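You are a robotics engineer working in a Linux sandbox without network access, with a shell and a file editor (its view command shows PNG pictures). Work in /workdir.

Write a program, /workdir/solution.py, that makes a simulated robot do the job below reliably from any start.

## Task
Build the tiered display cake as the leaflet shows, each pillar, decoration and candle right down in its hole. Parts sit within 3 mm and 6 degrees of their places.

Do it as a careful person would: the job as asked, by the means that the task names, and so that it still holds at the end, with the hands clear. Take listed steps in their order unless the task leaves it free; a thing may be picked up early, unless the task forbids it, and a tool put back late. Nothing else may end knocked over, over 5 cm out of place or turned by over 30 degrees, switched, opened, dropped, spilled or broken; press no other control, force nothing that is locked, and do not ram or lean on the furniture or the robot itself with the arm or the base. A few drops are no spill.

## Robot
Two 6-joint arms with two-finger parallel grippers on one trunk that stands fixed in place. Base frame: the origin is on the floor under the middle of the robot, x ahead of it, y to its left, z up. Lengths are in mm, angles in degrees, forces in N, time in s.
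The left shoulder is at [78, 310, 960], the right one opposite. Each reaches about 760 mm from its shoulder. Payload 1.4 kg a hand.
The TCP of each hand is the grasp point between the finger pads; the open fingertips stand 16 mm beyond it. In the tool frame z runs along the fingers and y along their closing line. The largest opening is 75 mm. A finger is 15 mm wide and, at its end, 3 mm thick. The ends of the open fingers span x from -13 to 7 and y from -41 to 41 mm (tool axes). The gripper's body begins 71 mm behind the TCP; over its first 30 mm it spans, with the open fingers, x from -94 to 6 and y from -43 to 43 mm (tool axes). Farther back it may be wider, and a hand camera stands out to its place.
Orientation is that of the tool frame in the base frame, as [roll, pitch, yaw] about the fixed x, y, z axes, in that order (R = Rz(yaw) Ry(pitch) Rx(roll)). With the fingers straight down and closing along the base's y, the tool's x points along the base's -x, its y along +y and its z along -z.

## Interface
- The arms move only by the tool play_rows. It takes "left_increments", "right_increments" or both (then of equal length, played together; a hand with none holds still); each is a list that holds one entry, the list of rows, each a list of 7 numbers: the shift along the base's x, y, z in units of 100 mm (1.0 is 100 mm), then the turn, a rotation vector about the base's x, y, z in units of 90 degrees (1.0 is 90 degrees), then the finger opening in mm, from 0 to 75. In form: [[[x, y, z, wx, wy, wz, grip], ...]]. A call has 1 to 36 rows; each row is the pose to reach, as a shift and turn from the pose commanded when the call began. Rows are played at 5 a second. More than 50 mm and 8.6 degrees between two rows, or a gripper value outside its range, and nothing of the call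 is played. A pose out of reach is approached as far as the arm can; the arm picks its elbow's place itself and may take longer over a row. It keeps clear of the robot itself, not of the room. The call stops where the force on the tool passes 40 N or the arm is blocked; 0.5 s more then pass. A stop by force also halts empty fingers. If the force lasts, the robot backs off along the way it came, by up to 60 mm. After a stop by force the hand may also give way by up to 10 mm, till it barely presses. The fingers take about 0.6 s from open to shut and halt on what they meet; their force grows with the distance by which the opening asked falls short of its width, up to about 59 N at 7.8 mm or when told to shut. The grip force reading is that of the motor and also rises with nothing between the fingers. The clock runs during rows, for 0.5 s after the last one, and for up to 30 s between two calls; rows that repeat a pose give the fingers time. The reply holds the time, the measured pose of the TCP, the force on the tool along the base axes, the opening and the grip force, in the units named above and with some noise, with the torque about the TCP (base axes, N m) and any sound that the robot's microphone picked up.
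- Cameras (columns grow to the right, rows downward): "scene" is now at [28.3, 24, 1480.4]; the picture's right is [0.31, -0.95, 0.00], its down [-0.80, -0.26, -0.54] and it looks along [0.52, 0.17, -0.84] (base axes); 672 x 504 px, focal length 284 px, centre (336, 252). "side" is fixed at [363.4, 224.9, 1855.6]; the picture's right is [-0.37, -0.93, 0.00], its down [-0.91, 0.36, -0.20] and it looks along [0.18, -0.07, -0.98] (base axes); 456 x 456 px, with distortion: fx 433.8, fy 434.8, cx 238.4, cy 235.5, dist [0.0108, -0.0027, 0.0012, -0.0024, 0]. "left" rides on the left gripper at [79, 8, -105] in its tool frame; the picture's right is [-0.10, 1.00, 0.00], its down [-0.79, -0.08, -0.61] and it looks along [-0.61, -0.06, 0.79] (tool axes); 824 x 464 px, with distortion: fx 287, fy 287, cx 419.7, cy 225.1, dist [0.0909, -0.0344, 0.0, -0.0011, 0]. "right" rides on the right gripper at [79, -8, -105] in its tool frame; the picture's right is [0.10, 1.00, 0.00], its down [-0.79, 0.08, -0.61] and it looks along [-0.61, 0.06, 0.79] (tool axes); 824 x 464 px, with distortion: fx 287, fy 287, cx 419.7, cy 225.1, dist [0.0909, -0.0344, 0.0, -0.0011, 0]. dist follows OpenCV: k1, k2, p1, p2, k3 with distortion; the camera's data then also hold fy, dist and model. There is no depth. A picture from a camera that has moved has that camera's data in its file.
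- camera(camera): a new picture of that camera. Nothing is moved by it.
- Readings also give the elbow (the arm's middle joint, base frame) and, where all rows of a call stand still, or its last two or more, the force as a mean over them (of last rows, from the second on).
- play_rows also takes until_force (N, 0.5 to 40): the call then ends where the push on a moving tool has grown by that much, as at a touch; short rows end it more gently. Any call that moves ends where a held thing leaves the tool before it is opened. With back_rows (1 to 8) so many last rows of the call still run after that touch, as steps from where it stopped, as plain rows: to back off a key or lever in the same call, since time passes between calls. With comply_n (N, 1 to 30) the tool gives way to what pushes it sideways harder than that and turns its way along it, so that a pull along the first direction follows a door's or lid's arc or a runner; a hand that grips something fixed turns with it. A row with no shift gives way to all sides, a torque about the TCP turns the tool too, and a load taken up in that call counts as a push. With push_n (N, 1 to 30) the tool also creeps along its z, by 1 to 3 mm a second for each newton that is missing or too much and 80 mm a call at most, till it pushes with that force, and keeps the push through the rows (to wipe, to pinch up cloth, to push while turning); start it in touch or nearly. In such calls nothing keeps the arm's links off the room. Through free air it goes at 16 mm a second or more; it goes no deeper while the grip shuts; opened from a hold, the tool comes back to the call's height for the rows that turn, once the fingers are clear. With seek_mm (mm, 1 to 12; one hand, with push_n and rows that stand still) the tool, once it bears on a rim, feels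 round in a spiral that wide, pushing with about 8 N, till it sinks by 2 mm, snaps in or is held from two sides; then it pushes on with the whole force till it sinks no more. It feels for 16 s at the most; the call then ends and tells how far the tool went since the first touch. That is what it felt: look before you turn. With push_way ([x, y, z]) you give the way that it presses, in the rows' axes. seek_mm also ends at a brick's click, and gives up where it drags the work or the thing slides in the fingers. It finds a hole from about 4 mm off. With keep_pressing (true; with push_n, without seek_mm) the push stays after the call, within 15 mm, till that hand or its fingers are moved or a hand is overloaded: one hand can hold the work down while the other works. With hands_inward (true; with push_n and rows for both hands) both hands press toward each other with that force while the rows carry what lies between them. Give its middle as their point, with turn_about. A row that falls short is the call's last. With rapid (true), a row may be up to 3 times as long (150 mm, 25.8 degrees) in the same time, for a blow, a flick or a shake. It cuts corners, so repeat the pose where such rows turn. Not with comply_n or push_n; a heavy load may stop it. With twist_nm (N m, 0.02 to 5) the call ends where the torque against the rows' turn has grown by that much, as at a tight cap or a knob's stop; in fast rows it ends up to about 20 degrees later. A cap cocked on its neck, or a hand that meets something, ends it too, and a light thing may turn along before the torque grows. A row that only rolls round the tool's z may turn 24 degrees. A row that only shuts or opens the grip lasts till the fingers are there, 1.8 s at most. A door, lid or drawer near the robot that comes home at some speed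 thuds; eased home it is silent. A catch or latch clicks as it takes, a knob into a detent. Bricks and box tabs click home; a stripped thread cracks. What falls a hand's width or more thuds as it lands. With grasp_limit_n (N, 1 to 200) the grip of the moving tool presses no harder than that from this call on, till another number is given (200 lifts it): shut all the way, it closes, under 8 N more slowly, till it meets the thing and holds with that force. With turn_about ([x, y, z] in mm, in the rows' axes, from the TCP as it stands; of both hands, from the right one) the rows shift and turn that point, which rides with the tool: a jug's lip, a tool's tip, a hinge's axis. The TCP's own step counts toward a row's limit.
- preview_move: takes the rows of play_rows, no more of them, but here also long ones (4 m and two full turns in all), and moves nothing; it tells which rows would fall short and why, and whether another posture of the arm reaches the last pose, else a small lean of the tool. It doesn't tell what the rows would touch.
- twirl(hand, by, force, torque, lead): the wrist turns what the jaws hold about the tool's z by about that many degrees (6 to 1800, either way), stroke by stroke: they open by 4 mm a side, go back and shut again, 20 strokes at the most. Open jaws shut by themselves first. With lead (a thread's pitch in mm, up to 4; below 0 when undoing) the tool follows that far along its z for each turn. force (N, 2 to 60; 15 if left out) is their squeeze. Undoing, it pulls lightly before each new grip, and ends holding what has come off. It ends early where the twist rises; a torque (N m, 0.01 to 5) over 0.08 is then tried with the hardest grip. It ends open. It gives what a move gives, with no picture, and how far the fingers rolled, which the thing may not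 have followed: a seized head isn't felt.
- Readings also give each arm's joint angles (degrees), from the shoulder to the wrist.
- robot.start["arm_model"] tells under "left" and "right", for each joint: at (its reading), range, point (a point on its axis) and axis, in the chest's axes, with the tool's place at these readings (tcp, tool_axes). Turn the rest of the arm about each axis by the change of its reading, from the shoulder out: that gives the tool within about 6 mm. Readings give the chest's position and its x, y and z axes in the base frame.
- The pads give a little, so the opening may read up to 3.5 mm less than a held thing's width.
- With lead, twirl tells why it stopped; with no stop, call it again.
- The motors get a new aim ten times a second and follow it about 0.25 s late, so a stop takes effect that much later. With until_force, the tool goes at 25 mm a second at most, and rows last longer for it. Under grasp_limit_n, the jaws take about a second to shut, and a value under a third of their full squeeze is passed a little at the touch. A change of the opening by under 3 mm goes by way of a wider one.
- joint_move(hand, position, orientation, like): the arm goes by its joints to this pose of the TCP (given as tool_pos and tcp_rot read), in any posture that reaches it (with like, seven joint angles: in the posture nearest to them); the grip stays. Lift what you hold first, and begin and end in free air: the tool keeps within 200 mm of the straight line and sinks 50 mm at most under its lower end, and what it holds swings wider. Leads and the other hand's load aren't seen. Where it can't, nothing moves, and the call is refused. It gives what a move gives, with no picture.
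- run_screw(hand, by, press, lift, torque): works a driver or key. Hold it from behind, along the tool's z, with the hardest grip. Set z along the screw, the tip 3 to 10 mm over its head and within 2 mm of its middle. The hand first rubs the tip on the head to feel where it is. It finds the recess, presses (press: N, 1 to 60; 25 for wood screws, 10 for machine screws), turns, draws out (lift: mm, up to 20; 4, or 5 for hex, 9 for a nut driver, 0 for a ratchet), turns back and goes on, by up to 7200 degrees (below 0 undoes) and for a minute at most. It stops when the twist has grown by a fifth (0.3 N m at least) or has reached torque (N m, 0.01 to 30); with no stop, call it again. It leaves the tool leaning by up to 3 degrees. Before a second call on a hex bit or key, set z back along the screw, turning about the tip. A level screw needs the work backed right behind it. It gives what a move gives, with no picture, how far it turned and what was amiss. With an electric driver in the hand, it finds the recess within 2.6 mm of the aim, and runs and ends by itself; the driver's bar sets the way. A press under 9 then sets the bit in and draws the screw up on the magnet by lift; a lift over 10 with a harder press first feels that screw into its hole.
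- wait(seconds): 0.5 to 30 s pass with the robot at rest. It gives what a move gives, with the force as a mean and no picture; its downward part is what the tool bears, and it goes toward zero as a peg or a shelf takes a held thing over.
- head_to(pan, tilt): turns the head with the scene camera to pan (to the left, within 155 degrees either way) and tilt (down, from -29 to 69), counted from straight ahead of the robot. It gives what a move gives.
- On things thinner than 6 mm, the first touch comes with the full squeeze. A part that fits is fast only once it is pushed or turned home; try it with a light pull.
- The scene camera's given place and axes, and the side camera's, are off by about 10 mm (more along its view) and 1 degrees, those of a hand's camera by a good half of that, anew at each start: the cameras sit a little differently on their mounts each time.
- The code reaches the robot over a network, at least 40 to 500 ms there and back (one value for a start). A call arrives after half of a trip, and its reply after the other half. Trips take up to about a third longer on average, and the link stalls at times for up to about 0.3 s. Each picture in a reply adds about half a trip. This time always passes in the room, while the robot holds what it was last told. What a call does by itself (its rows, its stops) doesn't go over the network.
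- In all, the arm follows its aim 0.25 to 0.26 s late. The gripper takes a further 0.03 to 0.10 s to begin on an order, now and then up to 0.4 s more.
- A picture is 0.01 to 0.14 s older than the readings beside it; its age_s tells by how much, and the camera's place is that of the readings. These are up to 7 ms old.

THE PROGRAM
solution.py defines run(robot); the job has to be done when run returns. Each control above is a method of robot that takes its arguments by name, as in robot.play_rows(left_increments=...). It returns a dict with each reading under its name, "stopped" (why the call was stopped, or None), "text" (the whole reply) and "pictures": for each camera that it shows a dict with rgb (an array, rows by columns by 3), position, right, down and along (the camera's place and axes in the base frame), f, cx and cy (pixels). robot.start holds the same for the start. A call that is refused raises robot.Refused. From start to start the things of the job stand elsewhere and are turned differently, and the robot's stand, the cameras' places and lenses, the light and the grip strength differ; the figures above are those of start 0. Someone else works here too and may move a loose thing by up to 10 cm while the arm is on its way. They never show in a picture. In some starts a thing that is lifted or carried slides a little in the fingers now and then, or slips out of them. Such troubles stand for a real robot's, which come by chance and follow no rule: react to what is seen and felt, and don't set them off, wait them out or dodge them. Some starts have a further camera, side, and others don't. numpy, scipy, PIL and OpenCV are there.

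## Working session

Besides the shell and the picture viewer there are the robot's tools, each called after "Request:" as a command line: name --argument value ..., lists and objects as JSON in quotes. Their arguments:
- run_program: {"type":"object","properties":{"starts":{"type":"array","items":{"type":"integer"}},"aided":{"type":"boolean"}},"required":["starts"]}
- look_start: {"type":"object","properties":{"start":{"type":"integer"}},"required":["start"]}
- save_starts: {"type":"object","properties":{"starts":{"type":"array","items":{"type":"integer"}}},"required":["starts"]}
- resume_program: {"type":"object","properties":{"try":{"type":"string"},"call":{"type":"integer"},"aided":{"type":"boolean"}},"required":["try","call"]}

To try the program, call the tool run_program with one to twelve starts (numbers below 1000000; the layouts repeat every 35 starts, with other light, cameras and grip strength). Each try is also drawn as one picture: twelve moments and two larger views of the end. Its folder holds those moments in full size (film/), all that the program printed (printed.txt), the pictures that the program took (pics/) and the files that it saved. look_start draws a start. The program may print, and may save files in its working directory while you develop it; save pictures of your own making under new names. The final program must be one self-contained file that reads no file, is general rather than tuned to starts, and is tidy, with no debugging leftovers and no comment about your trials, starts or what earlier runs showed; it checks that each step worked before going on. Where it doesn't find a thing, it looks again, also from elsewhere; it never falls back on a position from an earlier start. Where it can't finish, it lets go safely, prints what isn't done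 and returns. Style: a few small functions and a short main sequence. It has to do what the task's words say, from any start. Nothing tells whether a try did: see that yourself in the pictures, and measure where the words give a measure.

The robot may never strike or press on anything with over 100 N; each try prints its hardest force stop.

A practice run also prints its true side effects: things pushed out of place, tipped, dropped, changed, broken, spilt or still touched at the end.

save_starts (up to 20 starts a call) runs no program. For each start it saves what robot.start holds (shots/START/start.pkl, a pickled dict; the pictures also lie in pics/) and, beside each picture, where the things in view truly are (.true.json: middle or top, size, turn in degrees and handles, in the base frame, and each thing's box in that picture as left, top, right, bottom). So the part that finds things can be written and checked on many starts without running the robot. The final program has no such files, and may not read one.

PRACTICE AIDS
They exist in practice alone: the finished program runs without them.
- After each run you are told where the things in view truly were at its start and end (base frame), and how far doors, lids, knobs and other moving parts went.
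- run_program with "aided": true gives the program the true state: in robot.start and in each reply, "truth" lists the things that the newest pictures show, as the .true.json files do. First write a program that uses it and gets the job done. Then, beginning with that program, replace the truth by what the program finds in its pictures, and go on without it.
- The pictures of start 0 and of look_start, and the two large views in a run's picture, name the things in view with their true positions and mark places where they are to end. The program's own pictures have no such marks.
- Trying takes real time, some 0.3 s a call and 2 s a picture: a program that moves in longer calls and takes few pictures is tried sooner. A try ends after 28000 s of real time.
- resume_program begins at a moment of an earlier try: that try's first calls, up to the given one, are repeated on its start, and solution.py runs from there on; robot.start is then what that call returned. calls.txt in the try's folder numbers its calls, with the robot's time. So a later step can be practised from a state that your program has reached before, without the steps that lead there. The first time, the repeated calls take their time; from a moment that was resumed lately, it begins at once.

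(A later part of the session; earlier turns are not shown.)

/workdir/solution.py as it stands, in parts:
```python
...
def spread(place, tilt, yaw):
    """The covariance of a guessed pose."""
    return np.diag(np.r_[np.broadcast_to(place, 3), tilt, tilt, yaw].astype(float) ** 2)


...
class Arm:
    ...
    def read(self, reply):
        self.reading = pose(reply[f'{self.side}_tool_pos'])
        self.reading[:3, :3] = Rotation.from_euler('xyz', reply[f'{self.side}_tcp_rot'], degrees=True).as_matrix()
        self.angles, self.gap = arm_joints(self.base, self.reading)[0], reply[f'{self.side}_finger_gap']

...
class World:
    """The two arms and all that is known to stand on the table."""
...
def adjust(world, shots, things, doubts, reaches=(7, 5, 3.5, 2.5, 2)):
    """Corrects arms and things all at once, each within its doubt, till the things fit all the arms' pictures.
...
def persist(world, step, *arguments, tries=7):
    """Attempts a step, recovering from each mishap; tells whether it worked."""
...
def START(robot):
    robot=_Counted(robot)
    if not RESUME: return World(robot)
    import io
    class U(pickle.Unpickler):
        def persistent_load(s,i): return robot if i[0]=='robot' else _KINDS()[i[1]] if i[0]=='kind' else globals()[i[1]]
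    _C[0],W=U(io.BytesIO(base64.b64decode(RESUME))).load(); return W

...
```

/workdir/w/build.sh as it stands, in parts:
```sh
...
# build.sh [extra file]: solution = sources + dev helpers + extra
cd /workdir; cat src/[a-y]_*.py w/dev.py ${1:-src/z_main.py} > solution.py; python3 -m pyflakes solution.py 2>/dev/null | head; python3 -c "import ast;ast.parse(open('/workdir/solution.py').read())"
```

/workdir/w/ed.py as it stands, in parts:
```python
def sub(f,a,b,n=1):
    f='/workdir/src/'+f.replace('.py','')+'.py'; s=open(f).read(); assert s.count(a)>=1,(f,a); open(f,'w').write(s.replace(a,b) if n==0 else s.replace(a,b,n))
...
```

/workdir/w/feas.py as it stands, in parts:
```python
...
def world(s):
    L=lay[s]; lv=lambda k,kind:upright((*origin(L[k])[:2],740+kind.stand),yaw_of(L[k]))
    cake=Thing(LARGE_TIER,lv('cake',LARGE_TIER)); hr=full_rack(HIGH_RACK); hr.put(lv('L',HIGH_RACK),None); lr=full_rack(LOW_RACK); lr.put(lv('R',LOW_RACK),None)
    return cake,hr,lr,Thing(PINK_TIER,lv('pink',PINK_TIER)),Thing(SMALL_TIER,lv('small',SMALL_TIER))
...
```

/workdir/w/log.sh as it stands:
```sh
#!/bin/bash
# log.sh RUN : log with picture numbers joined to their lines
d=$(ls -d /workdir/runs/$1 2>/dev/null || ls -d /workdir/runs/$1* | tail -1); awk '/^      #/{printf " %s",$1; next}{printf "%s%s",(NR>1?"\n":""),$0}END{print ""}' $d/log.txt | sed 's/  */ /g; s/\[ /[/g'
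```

```bash
cd /workdir; cat src/i_pick.py src/j_place.py
```

```text
# ---------------------------------------------------------------- picking up

ARM_DOUBT = spread(2, 0.7, 0.7)


def in_its_place(part):
    return spread(0.6, 0.2 if part.kind.stand else 1.5, 0.7)


def in_the_hand(arm, part, slide=1.0, depth=0.25):
    """How a held part may have slid and swung between the pads; depth is along the hand camera's view."""
    view = unit((part.kind.pinch - origin(arm.camera)) * (1, 0, 1))
    axes = np.kron(np.eye(2), arm.frame[:3, :3] @ np.c_[np.cross((0, 1, 0), view), (0, 1, 0), view])
    doubt = np.diag(np.array([2 * slide, 0.5, depth, 1.2, 3 * slide, 1.2]) ** 2)
    return carried(axes @ doubt @ axes.T, arm.frame @ pose(part.kind.pinch), part.frame)


def locate(world, arm, part, slip, turn):
    """Sights what a part stands in, and then the part itself."""
    shot = sight(world, arm, part.root, slip, turn)
    if part.parent:
        adjust(world, {arm: shot}, [part.root, part], {arm: ARM_DOUBT, part: in_its_place(part)}, (5, 3.5, 2.5, 2))


def overlook(world, grasp):
    """A pose well above a part, in a posture like the grasp's, from which the hand's camera sees it."""
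    arm, part, tool = grasp.arm, grasp.part, grasp.part.frame @ grasp.hold
    target, marks = apply(part.frame, part.kind.grip * UP), axis_marks(part.kind, part.frame)
    frames = [above(world, arm, tool, 110, 70), *viewpoints(arm, target, (35, 50))]
    rooms = clearance(arm.clouds(frames, 75), obstacles(world, arm))
    screens = model_of(world.standing(but=part.root.family()))

    def cost(frame, room):
        camera = frame @ arm.camera
        askance = angle_between(camera[:3, 2], target - origin(camera))
        faults = max(0, 25 - room) + max(0, askance - 28) + max(0, target[2] + 90 - frame[2, 3])
        return 10 * faults + 150 * hidden(origin(camera), marks, screens).mean() + length(arm.joints(frame) - arm.joints(tool))
    LOG('  overlook', np.argmin([*map(cost, frames, rooms)]), min(map(cost, frames, rooms)), cost(frames[0], rooms[0]))
    return frames[np.argmin([*map(cost, frames, rooms)])]


def stands_as_planned(world, grasp):
    """Looks at the part from well above; tells whether it stands where it was thought to."""
    arm, part, before = grasp.arm, grasp.part, grasp.part.frame
    take_view(world, arm, overlook(world, grasp))
    sight(world, arm, part.root, 11, 6)
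    return length(origin(part.frame) - origin(before)) < 12


def find_in_hand(world, part, shots):
    """Finds a held part anew, in case it has slid or swung between the pads."""
    arm, before, stereo, screens = part.parent, part.frame, len(shots) > 1, world.screens([part])
    pinch, closing, axis = apply(arm.frame, part.kind.pinch), arm.frame[:3, 1], before[:3, 2]
    turns = [*np.outer((5, -5), np.cross(closing, axis)), *np.outer((10, -10, 20, -20, 32, -32), closing)]
    slides = [before, slide_onto(shots[arm], part.kind.model, before, in_the_hand(arm, part, 3), screens, 30),
              shifted(before, -7 * axis), shifted(before, 7 * axis)]
    expected = sum(len(visible_outline(shot, model_of([part]), screens)[0]) for shot in shots.values())
    best, best_frame = FAIR_SHARE, before
    for start in slides + [pose(pinch, turn) @ pose(-pinch) @ before for turn in turns]:
        part.correct(start)
        doubts = {part: in_the_hand(arm, part, 1.5, 3 if stereo else 0.25)}
        matches = np.concatenate([*adjust(world, shots, [part], doubts, (10, 7, 5, 3.5, 2.5, 2)).values()])
        share = matches.sum() / max(len(matches), expected, 45) - 0.1 * (start is not before)
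        LOG('     try', step_between(before, part.frame), share, len(matches))
        if share > best:
            best, best_frame = share, part.frame
        if best > 0.85 or start is slides[-1] and best > (0.72 if stereo else 0.62):
            break
    part.correct(best_frame)
    LOG('  in hand', len(shots), step_between(before, part.frame), best)


def holds(arm, kind):
    return -5 < arm.gap - kind.width < 4


def take_hold(world, arm, part, hold):
    """Closes the hand on a part, with the tool at this pose in the part's frame."""
    kind = part.kind
    over = kind.top - kind.grip + 22

    def tool(lift):
        return arm.tipped(shifted(part.frame @ hold, lift * UP), apply(part.frame, kind.grip * UP) + lift * UP)

    arm.grip(wide_open(kind))
    travel(world, arm, tool(over + 10))
    locate(world, arm, part, 7, 3)
    arm.follow(straight_path(arm.frame, tool(over), 8) + straight_path(tool(over), tool(4), 10))
    locate(world, arm, part, 3, 1)
    arm.settle(tool(0), within=1.2)
    LOG(' grasp miss', step_between(part.frame @ hold, arm.frame))
    before = arm.frame
    arm.grip(0, grasp_limit_n=kind.squeeze)
    LOG(' gripped', kind.name, arm.gap, step_between(before, arm.frame), arm.reply[arm.side + '_finger_force'])
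    if not holds(arm, kind):
        let_go(arm, kind)
        raise Lost(part)


def let_go(arm, kind):
    arm.grip(max(just_open(kind), arm.gap + 6))
    arm.move(via(arm, arm.frame, arm.frame[2, 3] + kind.top - kind.grip + 22, 0), pace=8)


def pick(world, grasp):
    arm, part = grasp.arm, grasp.part
    rest(world, world.other(arm))
    take_hold(world, arm, part, grasp.hold)
    rise = part.sunk + 15
    if part.root is not world.cake:
        part.source = part.parent, part.local
    part.put(part.frame, arm)
    part.local = shifted(part.local, (0, -apply(part.local, part.kind.grip * UP)[1], 0))
    top = arm.tipped(shifted(arm.frame, rise * UP), origin(part.frame) + rise * UP)
    arm.move(top, pace=6)
    LOG(' lifted', arm.gap, step_between(top, arm.frame), np.array(arm.reply[arm.side + '_contact_force']))
    find_in_hand(world, part, {arm: arm.look()})


# ---------------------------------------------------------------- putting in place

# Only the holes in its top show how the pink tier is turned; a white pillar shows best against the table.
VIEWING_ANGLES = {PINK_TIER: (35, 45), PILLAR: (22, 35)}


def seat_of(plan, lift=0.0):
    return shifted(plan.parent.frame @ plan.seat, lift * UP)


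def tool_for(plan, lift):
    """The tool's pose with the held part this far over its seat."""
    seat = seat_of(plan, lift)
    return plan.arm.tipped(seat @ tipped_hold(plan.part, plan.tilt), apply(seat, plan.part.kind.bottom * UP))


def tip_offset(plan):
    """Where the part's lower end is, counted from where it belongs."""
    tip = plan.part.kind.bottom * UP
    return apply(plan.part.frame, tip) - apply(seat_of(plan), tip)


def side_view(world, plan, lift, variety):
    """The worth and pose of the other hand's best view of the part this far over its seat, across the first one's view."""
    arm, helper, kind = plan.arm, world.other(plan.arm), plan.part.kind
    tool, hovering = tool_for(plan, lift), seat_of(plan, lift)
    target, marks = apply(hovering, kind.bottom * UP), axis_marks(kind, hovering)
    frames = list(viewpoints(helper, target, VIEWING_ANGLES.get(kind, (10, 22, 35))))
    if not frames:
        return 0.0, None
    cloud = helper.clouds(frames)
    first_arm = arm.solids(tool_for(plan, 0)) + arm.solids(tool_for(plan, kind.peg + 60))
    clear = ((clearance(cloud, solids_of(world.standing()) + [(inverse(hovering), kind.solids)] + BODY, 40) > 30)
             & (clearance(cloud, first_arm, 60) > 48))
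    screens = moved(hand_solids(arm.gap), tool) + model_of(world.standing())

    def worth(frame):
        eye = origin(frame @ helper.camera)
        across = np.cross(unit(target - eye), unit(target - origin(tool @ arm.camera)))
        return length(across) * np.mean(~hidden(eye, marks, screens)) ** 2 * 500 / (length(target - eye) + 200)
    worths = np.array([worth(frame) if free else 0 for frame, free in zip(frames, clear)])
    LOG(' side view', lift, len(frames), worths.max())
    return worths.max(), frames[(worths * CHANCE.normal(1, variety / 8, len(frames))).argmax()]


def take_up_stations(world, plan, variety):
    """Brings the part over its place and the other hand to where it sees it; gives the arms that watch."""
    arm, helper, peg = plan.arm, world.other(plan.arm), plan.part.kind.peg
    (worth, view), lift = side_view(world, plan, peg + HOVER, variety), peg + 25
    if worth < 0.2:
        worth_higher, view_higher = side_view(world, plan, peg + 60, variety)
        if worth_higher > 1.5 * worth:
            worth, view, lift = worth_higher, view_higher, peg + 60
    travel(world, arm, via(arm, tool_for(plan, lift), 0, 0))
    if worth < 0.08:
        return [arm]
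    travel(world, helper, view)
    return [arm, helper]


def align(world, plan, shots):
    """Roughly aligns the arms with the cake; drops the helper's picture if it does not agree."""
    arm, part, root = plan.arm, plan.part, plan.parent.root
    find_in_hand(world, part, {arm: shots[arm]})
    agreed = [each for each, shot in shots.items() if agree(world, each, shot, root, 10, 3, leading=each is arm)]
    if not agreed:
        raise Lost(root)
    if arm not in agreed:
        doubt = carried(spread(8, 2, 3), arm.frame, part.frame)
        found = fit_widely(shots[agreed[0]], part.kind.model, part.frame, doubt, world.screens([part]), 35)
        LOG('  held by helper', step_between(part.frame, found.frame), found.share, found.count)
        if found.share < GOOD_SHARE or not arm.may_be_at(found.frame @ inverse(part.local)):
            raise Lost(root)
        arm.correct(found.frame @ inverse(part.local))
    return {each: shot for each, shot in shots.items() if each is arm or each in agreed}


def refine(world, plan, shots):
    """Fits the arms, the held part and its place to the pictures; tells whether all of them fit well."""
    arm, part, parent, root = plan.arm, plan.part, plan.parent, plan.parent.root
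    stereo = any(len(visible_outline(shot, model_of([part]), world.screens([part]))[0]) > 25
                 for each, shot in shots.items() if each is not arm)
    doubts = {each: ARM_DOUBT for each in shots} | {part: in_the_hand(arm, part, depth=2 if stereo else 0.25)}
    if parent is not root:
        doubts[parent] = in_its_place(parent)
    before = part.local
    matches = adjust(world, shots, [*dict.fromkeys([root, parent, part])], doubts)
    if any(refuted(matches[each, part], GOOD_SHARE) for each in shots):
        part.local = before
        return False
    return not any(refuted(np.r_[matches[each, root], matches[each, parent]], GOOD_SHARE) for each in shots)


def make_room(arm, helper):
    """Draws the helping hand back a little if it was in the other one's way."""
    if arm.crowded:
        away = (apply(helper.frame, WRIST_IN_TOOL) - apply(arm.frame, WRIST_IN_TOOL)) * (1, 1, 0)
        helper.move(shifted(helper.frame, 18 * unit(away)))
        arm.crowded = False


def watch(world, plan, eyes, afresh=False):
    """Measures the held part and its place with these arms' cameras; tells whether they were seen well."""
    make_room(plan.arm, world.other(plan.arm))
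    shots = {each: each.look() for each in eyes}
    well = not afresh and refine(world, plan, shots)
    if not well:
        if not afresh: LOG('POOR')
        shots = align(world, plan, shots)
        well = refine(world, plan, shots)
    if not well:
        LOG('POOR')
        find_in_hand(world, plan.part, shots)
        well = refine(world, plan, shots)
    LOG(' tip', tip_offset(plan), 'tilt', step_between(seat_of(plan), plan.part.frame)[3:], well)
    return well


def line_up(world, plan, eyes):
    """Brings the part's lower end right over its hole."""
    arm, kind = plan.arm, plan.part.kind
    aim = (kind.peg + HOVER) * UP - arm.drift(apply(seat_of(plan), kind.bottom * UP)) * HOVER
    for _ in range(5):
        arm.settle(shifted(tool_for(plan, aim[2]), aim * (1, 1, 0)))
        watch(world, plan, eyes)
        miss = length((tip_offset(plan) - aim) * (1, 1, 0.3))
        if miss < 1.2:
            return
    if miss > 3:
        raise Trouble(f'the {kind.name} could not be brought over its place')


def lowest_lift(world, plan):
    """How far over its seat the part is when it is about to jam, or the opening fingers to touch something."""
    peg = plan.part.kind.peg
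    lifts = np.arange(max(0, peg - 64 / max(1, abs(plan.tilt))), peg - 3)
    cloud = clouds([tool_for(plan, lift) for lift in lifts], hand_points(just_open(plan.part.kind), plan.arm.side))
    clear = clearance(cloud, solids_of(world.standing())) > 1
    return lifts[clear.argmax()] if clear.any() else lifts[-1]


def is_in(plan, lift):
    """Whether the part's lower end is in its hole, and no farther than this over its seat."""
    off = tip_offset(plan)
    return off[2] < min(lift, plan.part.kind.peg - 3) and length(off[:2]) < 4


def insert(world, plan, eyes):
    """Lowers the part into its hole; tells whether it went in."""
    arm, peg = plan.arm, plan.part.kind.peg
    line_up(world, plan, eyes)
    arm.dip(HOVER + 10)
    watch(world, plan, eyes)
    if is_in(plan, peg):
        lift = lowest_lift(world, plan)
        arm.move(tool_for(plan, lift), pace=5)
        for enough in (lift + 4, max(lift + 4, 0.6 * peg)):
            arm.settle(tool_for(plan, lift), within=2, tries=1)
            watch(world, plan, eyes)
            if is_in(plan, enough):
                return True
    arm.move(tool_for(plan, peg + HOVER + 3), pace=6)
    return False


def seating_error(world, plan, eyes):
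    """How far from its seat the part that was let go is seen to be."""
    part, shots = plan.part, {each: each.look() for each in eyes}
    for place_doubt, tilt, reaches in (((1, 1, 3), 2.5, (8, 5, 3.5, 2.5, 2)), ((4, 4, 12), 8, (30, 22, 15, 10, 7, 5, 3, 2))):
        part.correct(seat_of(plan))
        doubts = {each: ARM_DOUBT for each in eyes} | {part: spread(place_doubt, tilt / (2.5 if part.kind.stand else 1), 4)}
        matches = adjust(world, shots, [part.root, part], doubts, reaches)
        seen = np.concatenate([matches[each, part] for each in eyes])
        LOG('SEATED', part.kind.name, seen.mean() if len(seen) else -1, len(seen), step_between(seat_of(plan), part.frame))
        if not refuted(seen, GOOD_SHARE):
            break
    if refuted(seen):
        raise Fallen(part)
    return step_between(seat_of(plan), part.frame)


def check_seat(world, plan, eyes):
    """Makes sure that the part sits right down in its place, once it has stopped rocking."""
    for _ in range(2):
        off = seating_error(world, plan, eyes)
        if off[2] < 2.5 and length(off[:2]) < 3 and length(off[3:5]) < 3 and abs(off[5]) < 4.5:
            plan.part.correct(seat_of(plan))
            return
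        world.robot.wait(seconds=2)
    raise Trouble(f'the {plan.part.kind.name} does not sit right')


def place(world, part, parent, seat, variety):
    plan = best_plan(world, part, parent, seat, variety)
    arm, kind, eyes = plan.arm, part.kind, take_up_stations(world, plan, variety)
    if not watch(world, plan, eyes, afresh=True) and variety < 0.5:
        raise Trouble(f'the {kind.name} was not seen well over its place')
    arm.move(tool_for(plan, kind.peg + HOVER + 5), pace=8)
    if not any(insert(world, plan, eyes) for _ in range(3)):
        raise Trouble(f'the {kind.name} did not go into its place')
    plan.seat = seat
    part.put(seat_of(plan), parent)
    let_go(arm, kind)
    check_seat(world, plan, eyes)
```

```bash
cd /workdir; cat src/k_fallen.py src/k_shift.py src/l_recover.py src/z_main.py w/dev.py
```

```text
# ---------------------------------------------------------------- finding what has fallen

def resting_poses(kind):
    """How a dropped part may stand or lie on a level, with its middle over the origin."""
    turns = [*product((76, 90, 104), range(0, 360, 15)), *product([0] if kind.stand else [], (0, 30, 60))]
    frames = [upright((0, 0, 0), yaw) @ pose(turn=(0, tilt, 0)) @ pose(-UP * (kind.bottom + kind.top) / 2) for tilt, yaw in turns]
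    return [shifted(frame, -apply(frame, kind.rims)[:, 2].min() * UP) for frame in frames]


def coloured_spots(world, shot, kind):
    """Where a picture shows patches of a kind's colour on level ground, other than its known twins."""
    tint, size = shot.rgb @ np.float32(kind.colour), 1.5 + kind.radius / 3
    tint = cv2.GaussianBlur(tint, (0, 0), size) - cv2.GaussianBlur(tint, (0, 0), 3 * size)
    peaks = np.argwhere(tint == cv2.dilate(tint, np.ones((21, 21))))
    pixels = peaks[np.argsort(-tint[tuple(peaks.T)])[:60], ::-1]
    ground = solids_of(world.standing())
    twins = solids_of([thing for thing in world.standing() if thing.kind.colour == kind.colour and not thing.kind.stand])
    for ray in shot.rays(pixels):
        way = shot.eye + np.outer(np.arange(100, 900, 2), ray)
        way = way[:1 + (clearance(way[:, None], ground) < 0).argmax()]
        roomy = clearance(way[None, -1:] + 8 * UP, ground)[0] > 5 and clearance(way[None], twins, floor=0)[0] > 3
        near = min(length(way[-1] - arm.base) for arm in world.arms) < 720
        if len(way) > 1 and roomy and near and way[-1, 0] > world.table_edge:
            yield way[-1]


def spot_fallen(world, arm, part, view):
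    """The best fit of a dropped part in the picture from a pose, and what it sits in, if anything."""
    kind, near = part.kind, origin(part.frame)
    take_view(world, arm, view)
    shot = arm.look()
    any(agree(world, arm, shot, thing, 10, 3) for thing in sorted(world.things, key=lambda thing: length(origin(thing.frame) - near)))
    screens = world.screens([])
    finds = [(fit(shot, kind.model, parent.frame @ pose(spot), spread((3, 3, 5), 3, 8), screens), parent)
             for parent, spot in empty_places(world.standing(), kind)]
    for spot in islice(coloured_spots(world, shot, kind), 6):
        frames = [shifted(frame, spot) for frame in resting_poses(kind)]
        finds.append((search(shot, kind.model, frames, spread((8, 8, 1), 5, 10), screens, 50 + 2 * kind.radius, 3), None))
    LOG(' fallen?', *['%s %.2f(%d) %s;' % (p and p.kind.name, f.share, f.count, origin(f.frame).round()) for f, p in finds])
    best = max(finds, key=lambda find: find[0].worth, default=(Fit(part.frame, 0.0, 0), None))  # DEV
    SEEN(shot, moved(kind.model, best[0].frame), screens, kind.name, best[0].frame)
    return max(finds, key=lambda find: find[0].worth, default=(Fit(part.frame, 0.0, 0), None))


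def find_fallen(world, part):
    """Looks for a dropped part from several sides, and then closely at what seems to be it."""
    part.put(part.frame, None)
    world.things = [thing for thing in world.things if thing is not part]
    fell_at = origin(part.frame)
    for side, arm in product((0, 35, -35), sorted(world.arms, key=lambda arm: length(fell_at - arm.base))):
        found, parent = spot_fallen(world, arm, part, lookout(arm, fell_at, side, 20))
        if found.worth > 0.4:
            found, parent = spot_fallen(world, arm, part, lookout(arm, origin(found.frame), side, 10, 240))
        if found.worth > 0.6:
            part.put(found.frame, parent)
            if not parent:
                world.add(part)
            LOG('FOUND', part.kind.name, parent and parent.kind.name, origin(part.frame), part.frame[:3, 2] * 10)
            return
    raise Trouble(f'a fallen {part.kind.name} was not found')


# ---------------------------------------------------------------- shifting the cake

SLIDING = 3.0       # N


def draw_near(world, attempt):
    """Draws the large tier within easy reach, by the bell in its middle."""
    arm, cake, bell = world.left, world.cake, world.cake.children[0]
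    goal = working_place(world, cake)
    hold = inverse(bell.frame) @ pose(origin(bell.frame)) @ grasp_on(BELL, bearing(goal - arm.base), 40 + 2 * attempt)
    rest(world, world.right)
    take_hold(world, arm, bell, hold)
    try:
        for _ in range(3):
            way, start = (goal - origin(cake.frame)) * (1, 1, 0), arm.frame
            if length(way) < 8:
                break
            arm.follow(straight_path(start, shifted(start, way), 6), SLIDING * unit(way) - UP)
            arm.move(arm.frame)
            cake.correct(shifted(cake.frame, (origin(arm.frame) - origin(start)) * (1, 1, 0)))
            sight(world, arm, cake, 8, 4)
            LOG('DRAWN', origin(cake.frame), yaw_of(cake.frame), 'goal', goal)
    finally:
        let_go(arm, BELL)
    if length(goal - origin(cake.frame)) > 20:
        raise Trouble('the large tier could not be drawn near')


def pushing_pose(cake, heading):
    """Both open fingertips touch the large tier's side."""
    return tool_pose(apply(upright(origin(cake.frame), heading), (-90, 0, -20)), heading, 47) @ pose((4.7, 0, -16))


def level(heading):
    return upright((0, 0, 0), heading)[:3, 0]


def pushing_heading(arm, cake, way):
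    """The heading nearest to the way at which the arm gets behind the cake."""
    def cost(heading):
        behind = shifted(pushing_pose(cake, heading), -25 * level(heading))
        frames = [shifted(behind, rise * UP) for rise in (0, 50, 100, 150)]
        room = clearance(arm.clouds(frames), BODY, floor=0).min()
        return abs(wrapped(heading - bearing(way))) + 10 * max(0, 20 - min(map(arm.slack, frames)), 30 - room)
    return min(np.arange(-60, 61, 5.0), key=cost)


def push_once(world, arm, cake):
    """Pushes the cake one stroke toward where it stood."""
    heading = pushing_heading(arm, cake, origin(world.home) - origin(cake.frame))
    travel(world, arm, shifted(pushing_pose(cake, heading), -25 * level(heading)))
    sight(world, arm, cake, 12, 5)
    way, start = origin(world.home) - origin(cake.frame), pushing_pose(cake, heading)
    skew = wrapped(bearing(way) - heading)
    ahead = level(heading + np.clip(skew, -12, 12))
    stroke = np.clip(way @ ahead, 0, 90 if abs(skew) < 25 else 60)
    arm.move(shifted(start, -6 * level(heading)), pace=10)
    arm.follow(straight_path(arm.frame, shifted(start, stroke * ahead), 5), SLIDING * ahead)
    cake.correct(shifted(cake.frame, (origin(arm.frame) - origin(start)) @ ahead * ahead))
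    arm.move(shifted(arm.frame, -25 * level(heading)), pace=10)
    sight(world, arm, cake, 12, 10)
    LOG('PUSHED', heading, origin(cake.frame), yaw_of(cake.frame), 'home', origin(world.home), yaw_of(world.home))


def push_home(world, attempt):
    """Pushes the finished cake back to where it stood."""
    rest(world, world.right)
    world.left.grip(75)
    for _ in range(4):
        if length(origin(world.home) - origin(world.cake.frame)) < 18 + 5 * attempt:
            return
        push_once(world, world.left, world.cake)
    raise Trouble('the cake is not back where it stood')


# ---------------------------------------------------------------- after a mishap

def back_off(world, arm):
    """Lifts a hand out of whatever it is close to."""
    if clearance(arm.clouds([arm.frame]), solids_of(world.standing()))[0] < 25:
        arm.move(via(arm, arm.frame, arm.frame[2, 3] + 50, 0), pace=8)


def clear_hands(world):
    for arm in world.arms:
        back_off(world, arm)
    for arm in sorted(world.arms, key=lambda arm: len(arm.children)):
        rest(world, arm)


def free_arm(world, place):
    """The empty hand that is nearest to a place."""
    return min(world.arms, key=lambda arm: (len(arm.children), length(place - arm.base)))


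def free_spot(world, part):
    """A pose on the table for a held part, where it and the hand are clear of all else."""
    arm, hold = part.parent, inverse(part.local)
    places = box_corners(world.table_edge + np.arange(80, 400, 40), np.arange(-200, 600, 40), [TABLE_TOP - part.kind.bottom])
    frames = [upright(place, bearing(place - arm.base) - bearing(hold[:3, 2])) for place in places]
    room = clearance(arm.clouds([frame @ hold for frame in frames]), solids_of(world.standing()), 60, floor=0)
    return frames[np.minimum(room, [arm.slack(frame @ hold) for frame in frames]).argmax()]


def set_down(world, part, frame):
    """Lowers a held part onto the table and lets go of it."""
    arm = part.parent
    tool = frame @ inverse(part.local)
    travel(world, arm, via(arm, tool, tool[2, 3] + 40, 0))
    arm.move(shifted(tool, -2 * UP), pace=5)
    part.put(frame, None)
    world.add(part)
    let_go(arm, part.kind)


def put_back(world, part):
    """Returns a held part to where it was taken from."""
    rack, spot = part.source
    if not rack:
        return set_down(world, part, spot)
    shallow = shifted(spot, UP * max(0, -spot[2, 3] - part.kind.peg))
    place(world, part, rack, shallow, 1)
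    part.local = spot


def find_standing(world, thing):
    """Looks for a tier or rack on the table: round where it was, or else with the head's camera."""
    thing.stand_under(thing.frame)
    world.add(thing)
    try:
        find_again(world, free_arm(world, origin(thing.frame)), thing)
    except Trouble:
        clear_hands(world)
        survey(world, [thing])
        find_again(world, free_arm(world, origin(thing.frame)), thing)


def find_lost(world, thing):
    """Tiers and racks are looked for standing on the table, and the cake's parts also wherever they may lie."""
    if not thing.kind.peg:
        return find_standing(world, thing)
    if thing.kind.stand:
        with suppress(Trouble):
            return find_standing(world, thing)
    find_fallen(world, thing)


def recover(world, mishap):
    """Gets the hands clear, and finds again what was lost."""
    clear_hands(world)
    if isinstance(mishap, Lost):
        find_lost(world, mishap.thing if isinstance(mishap, Fallen) else mishap.thing.root)
        clear_hands(world)


def persist(world, step, *arguments, tries=7):
    """Attempts a step, recovering from each mishap; tells whether it worked."""
    mishap = None
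    for attempt in range(tries):
        try:
            if mishap:
                recover(world, mishap)
            step(world, attempt, *arguments)
            return True
        except (Trouble, world.robot.Refused) as trouble:
            LOG('TROUBLE', trouble)
            CHECK(world, 'trouble')
            mishap = trouble
    print('Not done:', mishap)
    return False


# ---------------------------------------------------------------- the job

LEAFLET = {BELL: 1, PILLAR: 4, ROSE: 4, PINK_TIER: 1, SMALL_TIER: 1, HOLDER: 4, CANDLE: 4, HEART: 1}


def prepare(world, attempt):
    for arm in world.arms:
        calibrate(arm)
        arm.follow(joint_path(arm, arm.frame, resting_pose(arm)))
    world.things = [world.cake, Thing(PINK_TIER), Thing(SMALL_TIER), full_rack(HIGH_RACK), full_rack(LOW_RACK)]
    margin = table_margin(survey(world, world.things), origin(world.cake.frame))
    LOG('SURVEY', *[np.r_[origin(t.frame)[:2], yaw_of(t.frame)] for t in world.things], margin)
    for arm in (world.right, world.left):
        find_bias(world, arm, world.cake)
    world.table_edge = world.cake.frame[0, 3] - margin
    CHECK(world, 'prepared')


def places_to_fill(world, kind):
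    """The places on the cake that still lack a part of this kind, the farthest first."""
    return sorted(empty_places(world.cake.family(), kind),
                  key=lambda place: -length(apply(place[0].frame, place[1]) - world.left.base))


def fetch(world, kind, parent, spot, variety):
    """Picks up a part for this place; one that sits badly there is taken out again."""
    parts = occupants(parent, kind, spot) or [thing for thing in world.standing()
                                              if thing.kind is kind and thing.root is not world.cake]
    if not parts:
        raise Lost(Thing(kind, world.cake.frame), 'is missing')
    for _ in range(2):
        grasp = best_grasp(world, parts, parent.frame @ pose(spot), variety)
        LOG('PLAN', kind.name, grasp.arm.side, np.array(grasp.note), origin(grasp.part.frame))
        if grasp.room < -5:
            raise Lost(grasp.part, 'is out of reach')
        if stands_as_planned(world, grasp):
            break
    pick(world, grasp)


def install(world, attempt, kind, parent, spot):
    """Takes a part to its place; after two misses it is put back and taken anew."""
    variety = min(attempt / 2, 2)
    if world.held() and attempt % 2 == 0:
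        put_back(world, world.held()[0])
    if not world.held():
        fetch(world, kind, parent, spot, variety)
    place(world, world.held()[0], parent, pose(spot), variety)


def leaning_candles(world):
    """Looks at the candles from two sides; gives those that lean."""
    seats = {thing: thing.local for thing in world.cake.family() if thing.kind is CANDLE}
    for arm in world.arms:
        find_again(world, arm, world.cake)
        shots = {arm: sight(world, arm, world.cake, 3, 1)}
        for candle in seats:
            m = adjust(world, shots, [candle], {candle: spread(1.5, 5, 1)})[arm, candle]
            LOG('   candle', arm.side, m.mean() if len(m) else -1, len(m), step_between(candle.parent.frame @ seats[candle], candle.frame))
        SEEN(shots[arm], model_of(seats), world.screens(seats), 'candles', world.cake.frame @ pose((0, 0, 160)))
    leaning = [candle for candle in seats if angle_between(candle.frame[:3, 2], UP) > 4.5]
    for candle in seats.keys() - leaning:
        candle.local = seats[candle]
    return leaning


def straighten_candles(world, attempt):
    for candle in leaning_candles(world):
        LOG('TROUBLE LEANING', origin(candle.frame), candle.frame[:3, 2])
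        persist(world, install, CANDLE, candle.parent, HOLDER.places[CANDLE][0], tries=3)


def build(world):
    """Follows the leaflet; tells whether it came to its end."""
    for kind in LEAFLET:
        for parent, spot in places_to_fill(world, kind):
            if not persist(world, install, kind, parent, spot):
                return False
            CHECK(world, kind.name)
            if kind is BELL:
                world.home = world.cake.frame
                persist(world, draw_near)
                CHECK(world, 'drawn')
    return True


def finish(world, attempt):
    """Lets go of whatever is still held, and takes both hands away."""
    for part in world.held():
        if attempt < 2:
            put_back(world, part)
        else:
            set_down(world, part, free_spot(world, part))
    clear_hands(world)


def report(world):
    for kind, count in LEAFLET.items():
        missing = count - sum(thing.kind is kind for thing in world.cake.family())
        if missing:
            print(f'Not on the cake: {missing} x {kind.name}')


def run(robot):
    world = START(robot)
    if (world.things or persist(world, prepare, tries=2)) and build(world):
        persist(world, push_home, tries=3)
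        persist(world, straighten_candles, tries=2)
    persist(world, finish, tries=4)
    report(world)
    CHECK(world, 'END')

import pickle, time, base64, os, traceback
_T0=time.time(); _C=[0]; _CLK=[0]
def LOG(*a):
    with np.printoptions(suppress=True,precision=1,linewidth=200,floatmode='fixed'): print(*[('%.2f'%x if isinstance(x,float) else x) for x in a],file=open('log.txt','a'))
_N=[0]
def SEEN(shot,model,screens,name,at):
    _N[0]+=1; pix=visible_outline(shot,model,screens)[1]
    pickle.dump(dict(name=name,rgb=cv2.imencode('.jpg',shot.rgb.astype(np.uint8)[...,::-1],[1,97])[1],frame=shot.frame,focal=shot.focal,centre=shot.centre,dist=shot.dist,pix=pix,frames=[at]),open('seen%04d.pkl'%_N[0],'wb')); LOG('      #%d'%_N[0])
class _Counted:
    def __init__(s,r): s.r=r; s.start=r.start; s.Refused=r.Refused
    def __getattr__(s,n):
        def f(**k):
            _C[0]+=1; out=getattr(s.r,n)(**k); _CLK[0]=out.get('time_s',_CLK[0])
            if out.get('stopped'): LOG('STOPPED',_C[0],out['stopped'])
            if n=='play_rows' and 'short by' in out['text']: LOG('SHORT',_C[0],[l for l in out['text'].splitlines() if 'short by' in l])
            for l in out['text'].splitlines():
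                if n!='preview_move' and any(w in l.lower() for w in ('sound','heard','thud','click')): LOG('SOUND',_C[0],l)
            if out.get('truth'): print(repr((_C[0],k.get('camera'),out['truth'])),file=open('truth.txt','a'))
            return out
        return f
_KINDS=lambda:{k.name:k for k in globals().values() if isinstance(k,Kind)}
def CHECK(world,name):
    keep=[world.robot]+[getattr(a,'reply',None) for a in world.arms]
    class P(pickle.Pickler):
        def persistent_id(s,o):
            if isinstance(o,Kind): return ('kind',o.name)
            if o is world.robot: return ('robot',)
            if isinstance(o,type) and o.__name__ in ('World','Arm','Thing'): return ('class',o.__name__)
    for a in world.arms: vars(a).pop('reply',None)
    P(open('state%04d.pkl'%_C[0],'wb')).dump((_C[0],world)); LOG('CHECK',name,'call',_C[0],'sim',_CLK[0],'real %.0f cpu %.0f'%(time.time()-_T0,time.process_time()))
    for a,r in zip(world.arms,keep[1:]): a.reply=r
RESUME=None
def START(robot):
    robot=_Counted(robot)
    if not RESUME: return World(robot)
    import io
    class U(pickle.Unpickler):
        def persistent_load(s,i): return robot if i[0]=='robot' else _KINDS()[i[1]] if i[0]=='kind' else globals()[i[1]]
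    _C[0],W=U(io.BytesIO(base64.b64decode(RESUME))).load(); return W
```

```bash
cd /workdir; cat w/ed.py; cat w/dry.py; cat w/sum.sh; cat > w/final.py <<'EOF'
"""Builds the tidy solution from src/, without the development lines."""
import ast, glob, re, sys
text = ''.join(open(f).read() for f in sorted(glob.glob('/workdir/src/[a-z]_*.py')))
lines = text.split('\n')
def dev(node):
    if isinstance(node, ast.Expr) and isinstance(node.value, ast.Call):
        return getattr(node.value.func, 'id', '') in ('LOG', 'SEEN', 'CHECK')
    return isinstance(node, (ast.If, ast.For)) and not node.orelse and all(map(dev, node.body))
gone = {n for node in ast.walk(ast.parse(text)) if dev(node) for n in range(node.lineno - 1, node.end_lineno)}
text = '\n'.join(l for n, l in enumerate(lines) if n not in gone and '# DEV' not in l)
for a, b in (('START(robot)', 'World(robot)'),
             ('(world.things or persist(world, prepare, tries=2))', 'persist(world, prepare, tries=2)'),
             ('m = adjust(world, shots, [candle], {candle: spread(1.5, 5, 1)})[arm, candle]', 'adjust(world, shots, [candle], {candle: spread(1.5, 5, 1)})')):
    assert text.count(a) == 1, a
    text = text.replace(a, b)
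text = re.sub(r'\n+(# -{20})', r'\n\n\n\1', text).rstrip() + '\n'
ast.parse(text)
open(sys.argv[1] if len(sys.argv) > 1 else '/workdir/solution.py', 'w').write(text)
EOF
python3 w/final.py /tmp/final.py; wc /tmp/final.py; awk 'length>120{print FILENAME":"NR": "length": "$0}' /tmp/final.py; python3 -m pyflakes /tmp/final.py; python3 -m pycodestyle --version; python3 -m vulture --version
```

```text
def sub(f,a,b,n=1):
    f='/workdir/src/'+f.replace('.py','')+'.py'; s=open(f).read(); assert s.count(a)>=1,(f,a); open(f,'w').write(s.replace(a,b) if n==0 else s.replace(a,b,n))
def between(f,a,b,new):
    f='/workdir/src/'+f.replace('.py','')+'.py'; s=open(f).read(); i=s.index(a); j=s.index(b,i) if b else len(s); open(f,'w').write(s[:i]+new+s[j:])
"""dry run of a solution file on a fake robot with perfect vision: dry.py FILE LAYOUT [faults]"""
import sys,os,pickle,numpy as np,tempfile,time
src=open(sys.argv[1]).read(); s=int(sys.argv[2]); faults=sys.argv[3:]
lay=pickle.load(open('/workdir/w/lay.pkl','rb'))[s]; start=pickle.load(open(f'/workdir/shots/{s}/start.pkl','rb'))
os.makedirs('/tmp/dry',exist_ok=True); os.chdir('/tmp/dry'); os.system('rm -f /tmp/dry/*')
exec(compile(src,sys.argv[1],'exec'),globals())
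def SEEN(*a): pass
class Fake:
    class Refused(Exception): pass
    def __init__(r):
        r.start=start; r.T={}; r.gap={}; r.M={}; r.n=0; r.width=0
        for side in ('left','right'):
            T=pose(start[side+'_tool_pos']); T[:3,:3]=Rotation.from_euler('xyz',start[side+'_tcp_rot'],degrees=True).as_matrix()
            r.T[side]=T; r.gap[side]=75.; r.M[side]=inverse(T)@camera_pose(start['pictures'][side])
    def reply(r):
        r.n+=1; out=dict(stopped=None,text='',time_s=r.n,pictures={})
        for side,T in r.T.items():
            out[side+'_tool_pos']=origin(T).tolist(); out[side+'_tcp_rot']=Rotation.from_matrix(T[:3,:3]).as_euler('xyz',degrees=True).tolist()
            out[side+'_finger_gap']=r.gap[side]; out[side+'_finger_force']=0.; out[side+'_contact_force']=[0,0,0]
        return out
    def play_rows(r,left_increments=None,right_increments=None,**k):
        for side,rows in (('left',left_increments),('right',right_increments)):
            if rows:
                a=np.array(rows[0]); assert 1<=len(a)<=36 and np.isfinite(a).all() and 0<=a[:,6].min() and a[:,6].max()<=75
                fr=[r.T[side]]+[nudged(r.T[side],row[:6]*np.repeat([100,90],3)) for row in a]
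                for p,q in zip(fr,fr[1:]): d=step_between(p,q); assert length(d[:3])<=50 and length(d[3:])<=8.6,d
                r.T[side]=fr[-1]; r.gap[side]=max(a[-1,6],r.width)
        return r.reply()
    def wait(r,seconds): return r.reply()
    def head_to(r,pan,tilt): return r.reply()
    def camera(r,camera):
        p=dict(start['pictures'][camera])
        if camera in r.T: C=r.T[camera]@r.M[camera]; p.update(position=origin(C),right=C[:3,0],down=C[:3,1],along=C[:3,2])
        return dict(stopped=None,text='',pictures={camera:p})
R=Fake(); FRICTION=FRICTION*0.01
def find_edges(shot,pixels,normals,colours,reach): return np.zeros(len(pixels)),np.full(len(pixels),20.)
def best_shift(*a): return np.zeros(2)
def fit_turn(shot,model,frame,*a): return Fit(frame,1,100)
def table_margin(*a): return 260.
def survey(world,things):
    for t,k in zip(things,('cake','pink','small','L','R')): t.put(upright((*origin(lay[k])[:2],740+t.kind.stand),yaw_of(lay[k])),None); world.things.append(t)
Arm.dip=lambda self,d: self.move(shifted(self.frame,-d*UP)); Arm.drift=lambda self,p: np.zeros(3)
_grasp=take_hold
def take_hold(world,arm,part,hold): R.width=part.kind.width-.5; return _grasp(world,arm,part,hold)
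for f in faults: exec(open('/workdir/w/'+f).read())
t=time.time(); run(R); print('calls',R.n,'cpu %.0f'%(time.time()-t))
#!/bin/bash
# sum.sh RUNPREFIX : notable events per start
for d in /workdir/runs/$1*; do b=$(basename $d); echo "== $b: $(grep -c SEATED $d/log.txt) seated; $(grep CHECK $d/log.txt | tail -1)"; /workdir/w/log.sh $b | awk '/^PLAN/{p=$2 $3; n++} /TROUBLE|STOP|SHORT|SOUND|PUSHED|DRAWN|implaus/{print " " n " " p ": " $0}' | cut -c1-170 | head -${2:-14}; done
 2082 11412 93348 /tmp/final.py
/tmp/final.py:666: 121:                  width=13, period=90, squeeze=45, weight=1.4, places={HOLDER: round_about(43), SMALL_TIER: [(0, 0, 45)]})
/tmp/final.py:671: 122:                                         *holes([(0, 0, 0), *round_about(76)], 4), *holes(round_about(46.7, 0, 45), 6.1)]),
/tmp/final.py:795: 124:         bound = max(length((depth + radius, width + radius, max(-low, high))) for depth, width, radius, low, high in prisms)
/tmp/final.py:925: 123:             commands += straight_path(commands[-1], arm_tool(self.base, np.clip(joints, LOWEST - 2, HIGHEST + 2)), 48, 8.4)
/tmp/final.py:949: 121:         tips = np.array([apply(arm_tool(self.base, joints + turn), TIP) for turn in np.vstack([np.zeros(6), np.eye(6)])])
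/tmp/final.py:1066: 121:     return [child for child in parent.children if child.kind is kind and length(origin(child.local)[:2] - spot[:2]) < 15]
/tmp/final.py:1172: 123:     frames = [pulled_in(arm, tool_pose(eye, heading, lean) @ pose(-origin(arm.camera)), -out) for out in range(0, 300, 15)]
/tmp/final.py:1363: 125:             room[row, fine] = np.min([clearance(arm.clouds([shifted(tool, lift * UP) for tool in frames[fine]], gap), solids)
/tmp/final.py:1367: 121:             ease[row, column] = min(slack, 30) / 8 - abs(joints[4]) / 50 - abs(angle_between(tool[:3, 2], -UP) - 42) / 25
/tmp/final.py:1478: 127:         return 10 * faults + 150 * hidden(origin(camera), marks, screens).mean() + length(arm.joints(frame) - arm.joints(tool))
/tmp/final.py:1578: 123:     """The worth and pose of the other hand's best view of the part this far over its seat, across the first one's view."""
/tmp/final.py:1718: 125:     for place_doubt, tilt, reaches in (((1, 1, 3), 2.5, (8, 5, 3.5, 2.5, 2)), ((4, 4, 12), 8, (30, 22, 15, 10, 7, 5, 3, 2))):
/tmp/final.py:1720: 124:         doubts = {each: ARM_DOUBT for each in eyes} | {part: spread(place_doubt, tilt / (2.5 if part.kind.stand else 1), 4)}
/tmp/final.py:1760: 130:     frames = [upright((0, 0, 0), yaw) @ pose(turn=(0, tilt, 0)) @ pose(-UP * (kind.bottom + kind.top) / 2) for tilt, yaw in turns]
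/tmp/final.py:1771: 121:     twins = solids_of([thing for thing in world.standing() if thing.kind.colour == kind.colour and not thing.kind.stand])
/tmp/final.py:1786: 134:     any(agree(world, arm, shot, thing, 10, 3) for thing in sorted(world.things, key=lambda thing: length(origin(thing.frame) - near)))
/tmp/final.py:1792: 122:         finds.append((search(shot, kind.model, frames, spread((8, 8, 1), 5, 10), screens, 50 + 2 * kind.radius, 3), None))
/tmp/final.py:1909: 125:     places = box_corners(world.table_edge + np.arange(80, 400, 40), np.arange(-200, 600, 40), [TABLE_TOP - part.kind.bottom])
python3.13: No module named pyflakes
python3.13: No module named pycodestyle
python3.13: No module named vulture
```

```bash
cd /workdir; python3 - <<'EOF'
import ast,re,collections
src=open('/tmp/final.py').read(); tree=ast.parse(src)
loads=collections.Counter()
for n in ast.walk(tree):
    if isinstance(n,ast.Name) and isinstance(n.ctx,ast.Load): loads[n.id]+=1
    if isinstance(n,ast.Attribute) and isinstance(n.ctx,ast.Load): loads[n.attr]+=1
for n in ast.walk(tree):
    if isinstance(n,(ast.FunctionDef,ast.ClassDef)) and not loads[n.name]: print('unused def',n.name)
    if isinstance(n,ast.Attribute) and isinstance(n.ctx,ast.Store) and not loads[n.attr]: print('unused attr',n.attr)
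    if isinstance(n,ast.alias) and not loads[n.asname or n.name]: print('unused import',n.name)
for n in tree.body:
    if isinstance(n,ast.Assign):
        for t in ast.walk(n):
            if isinstance(t,ast.Name) and isinstance(t.ctx,ast.Store) and not loads[t.id]: print('unused const',t.id)
for f in ast.walk(tree):
    if isinstance(f,ast.FunctionDef):
        L={n.id for n in ast.walk(f) if isinstance(n,ast.Name) and isinstance(n.ctx,ast.Load)}
        S={n.id for n in ast.walk(f) if isinstance(n,ast.Name) and isinstance(n.ctx,ast.Store)}|{a.arg for a in f.args.args}
        u=S-L-{'_','self'}
        if u: print('unused local',f.name,u)
print(sorted([(f.end_lineno-f.lineno+1,f.name) for f in ast.walk(tree) if isinstance(f,ast.FunctionDef)])[-12:])
EOF
```

```text
unused def run
unused def on_level
unused local take_hold {'before'}
unused local prepare {'attempt'}
unused local straighten_candles {'attempt'}
unused local outline {'eye'}
unused local outline {'eye'}
unused local outline {'eye'}
[(16, 'insert'), (17, 'rate'), (17, 'travel'), (19, '__init__'), (19, 'adjust'), (19, 'find_in_hand'), (19, 'play'), (19, 'take_hold'), (19, 'visible_outline'), (20, 'draw_near'), (20, 'side_view'), (27, 'agree')]
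```

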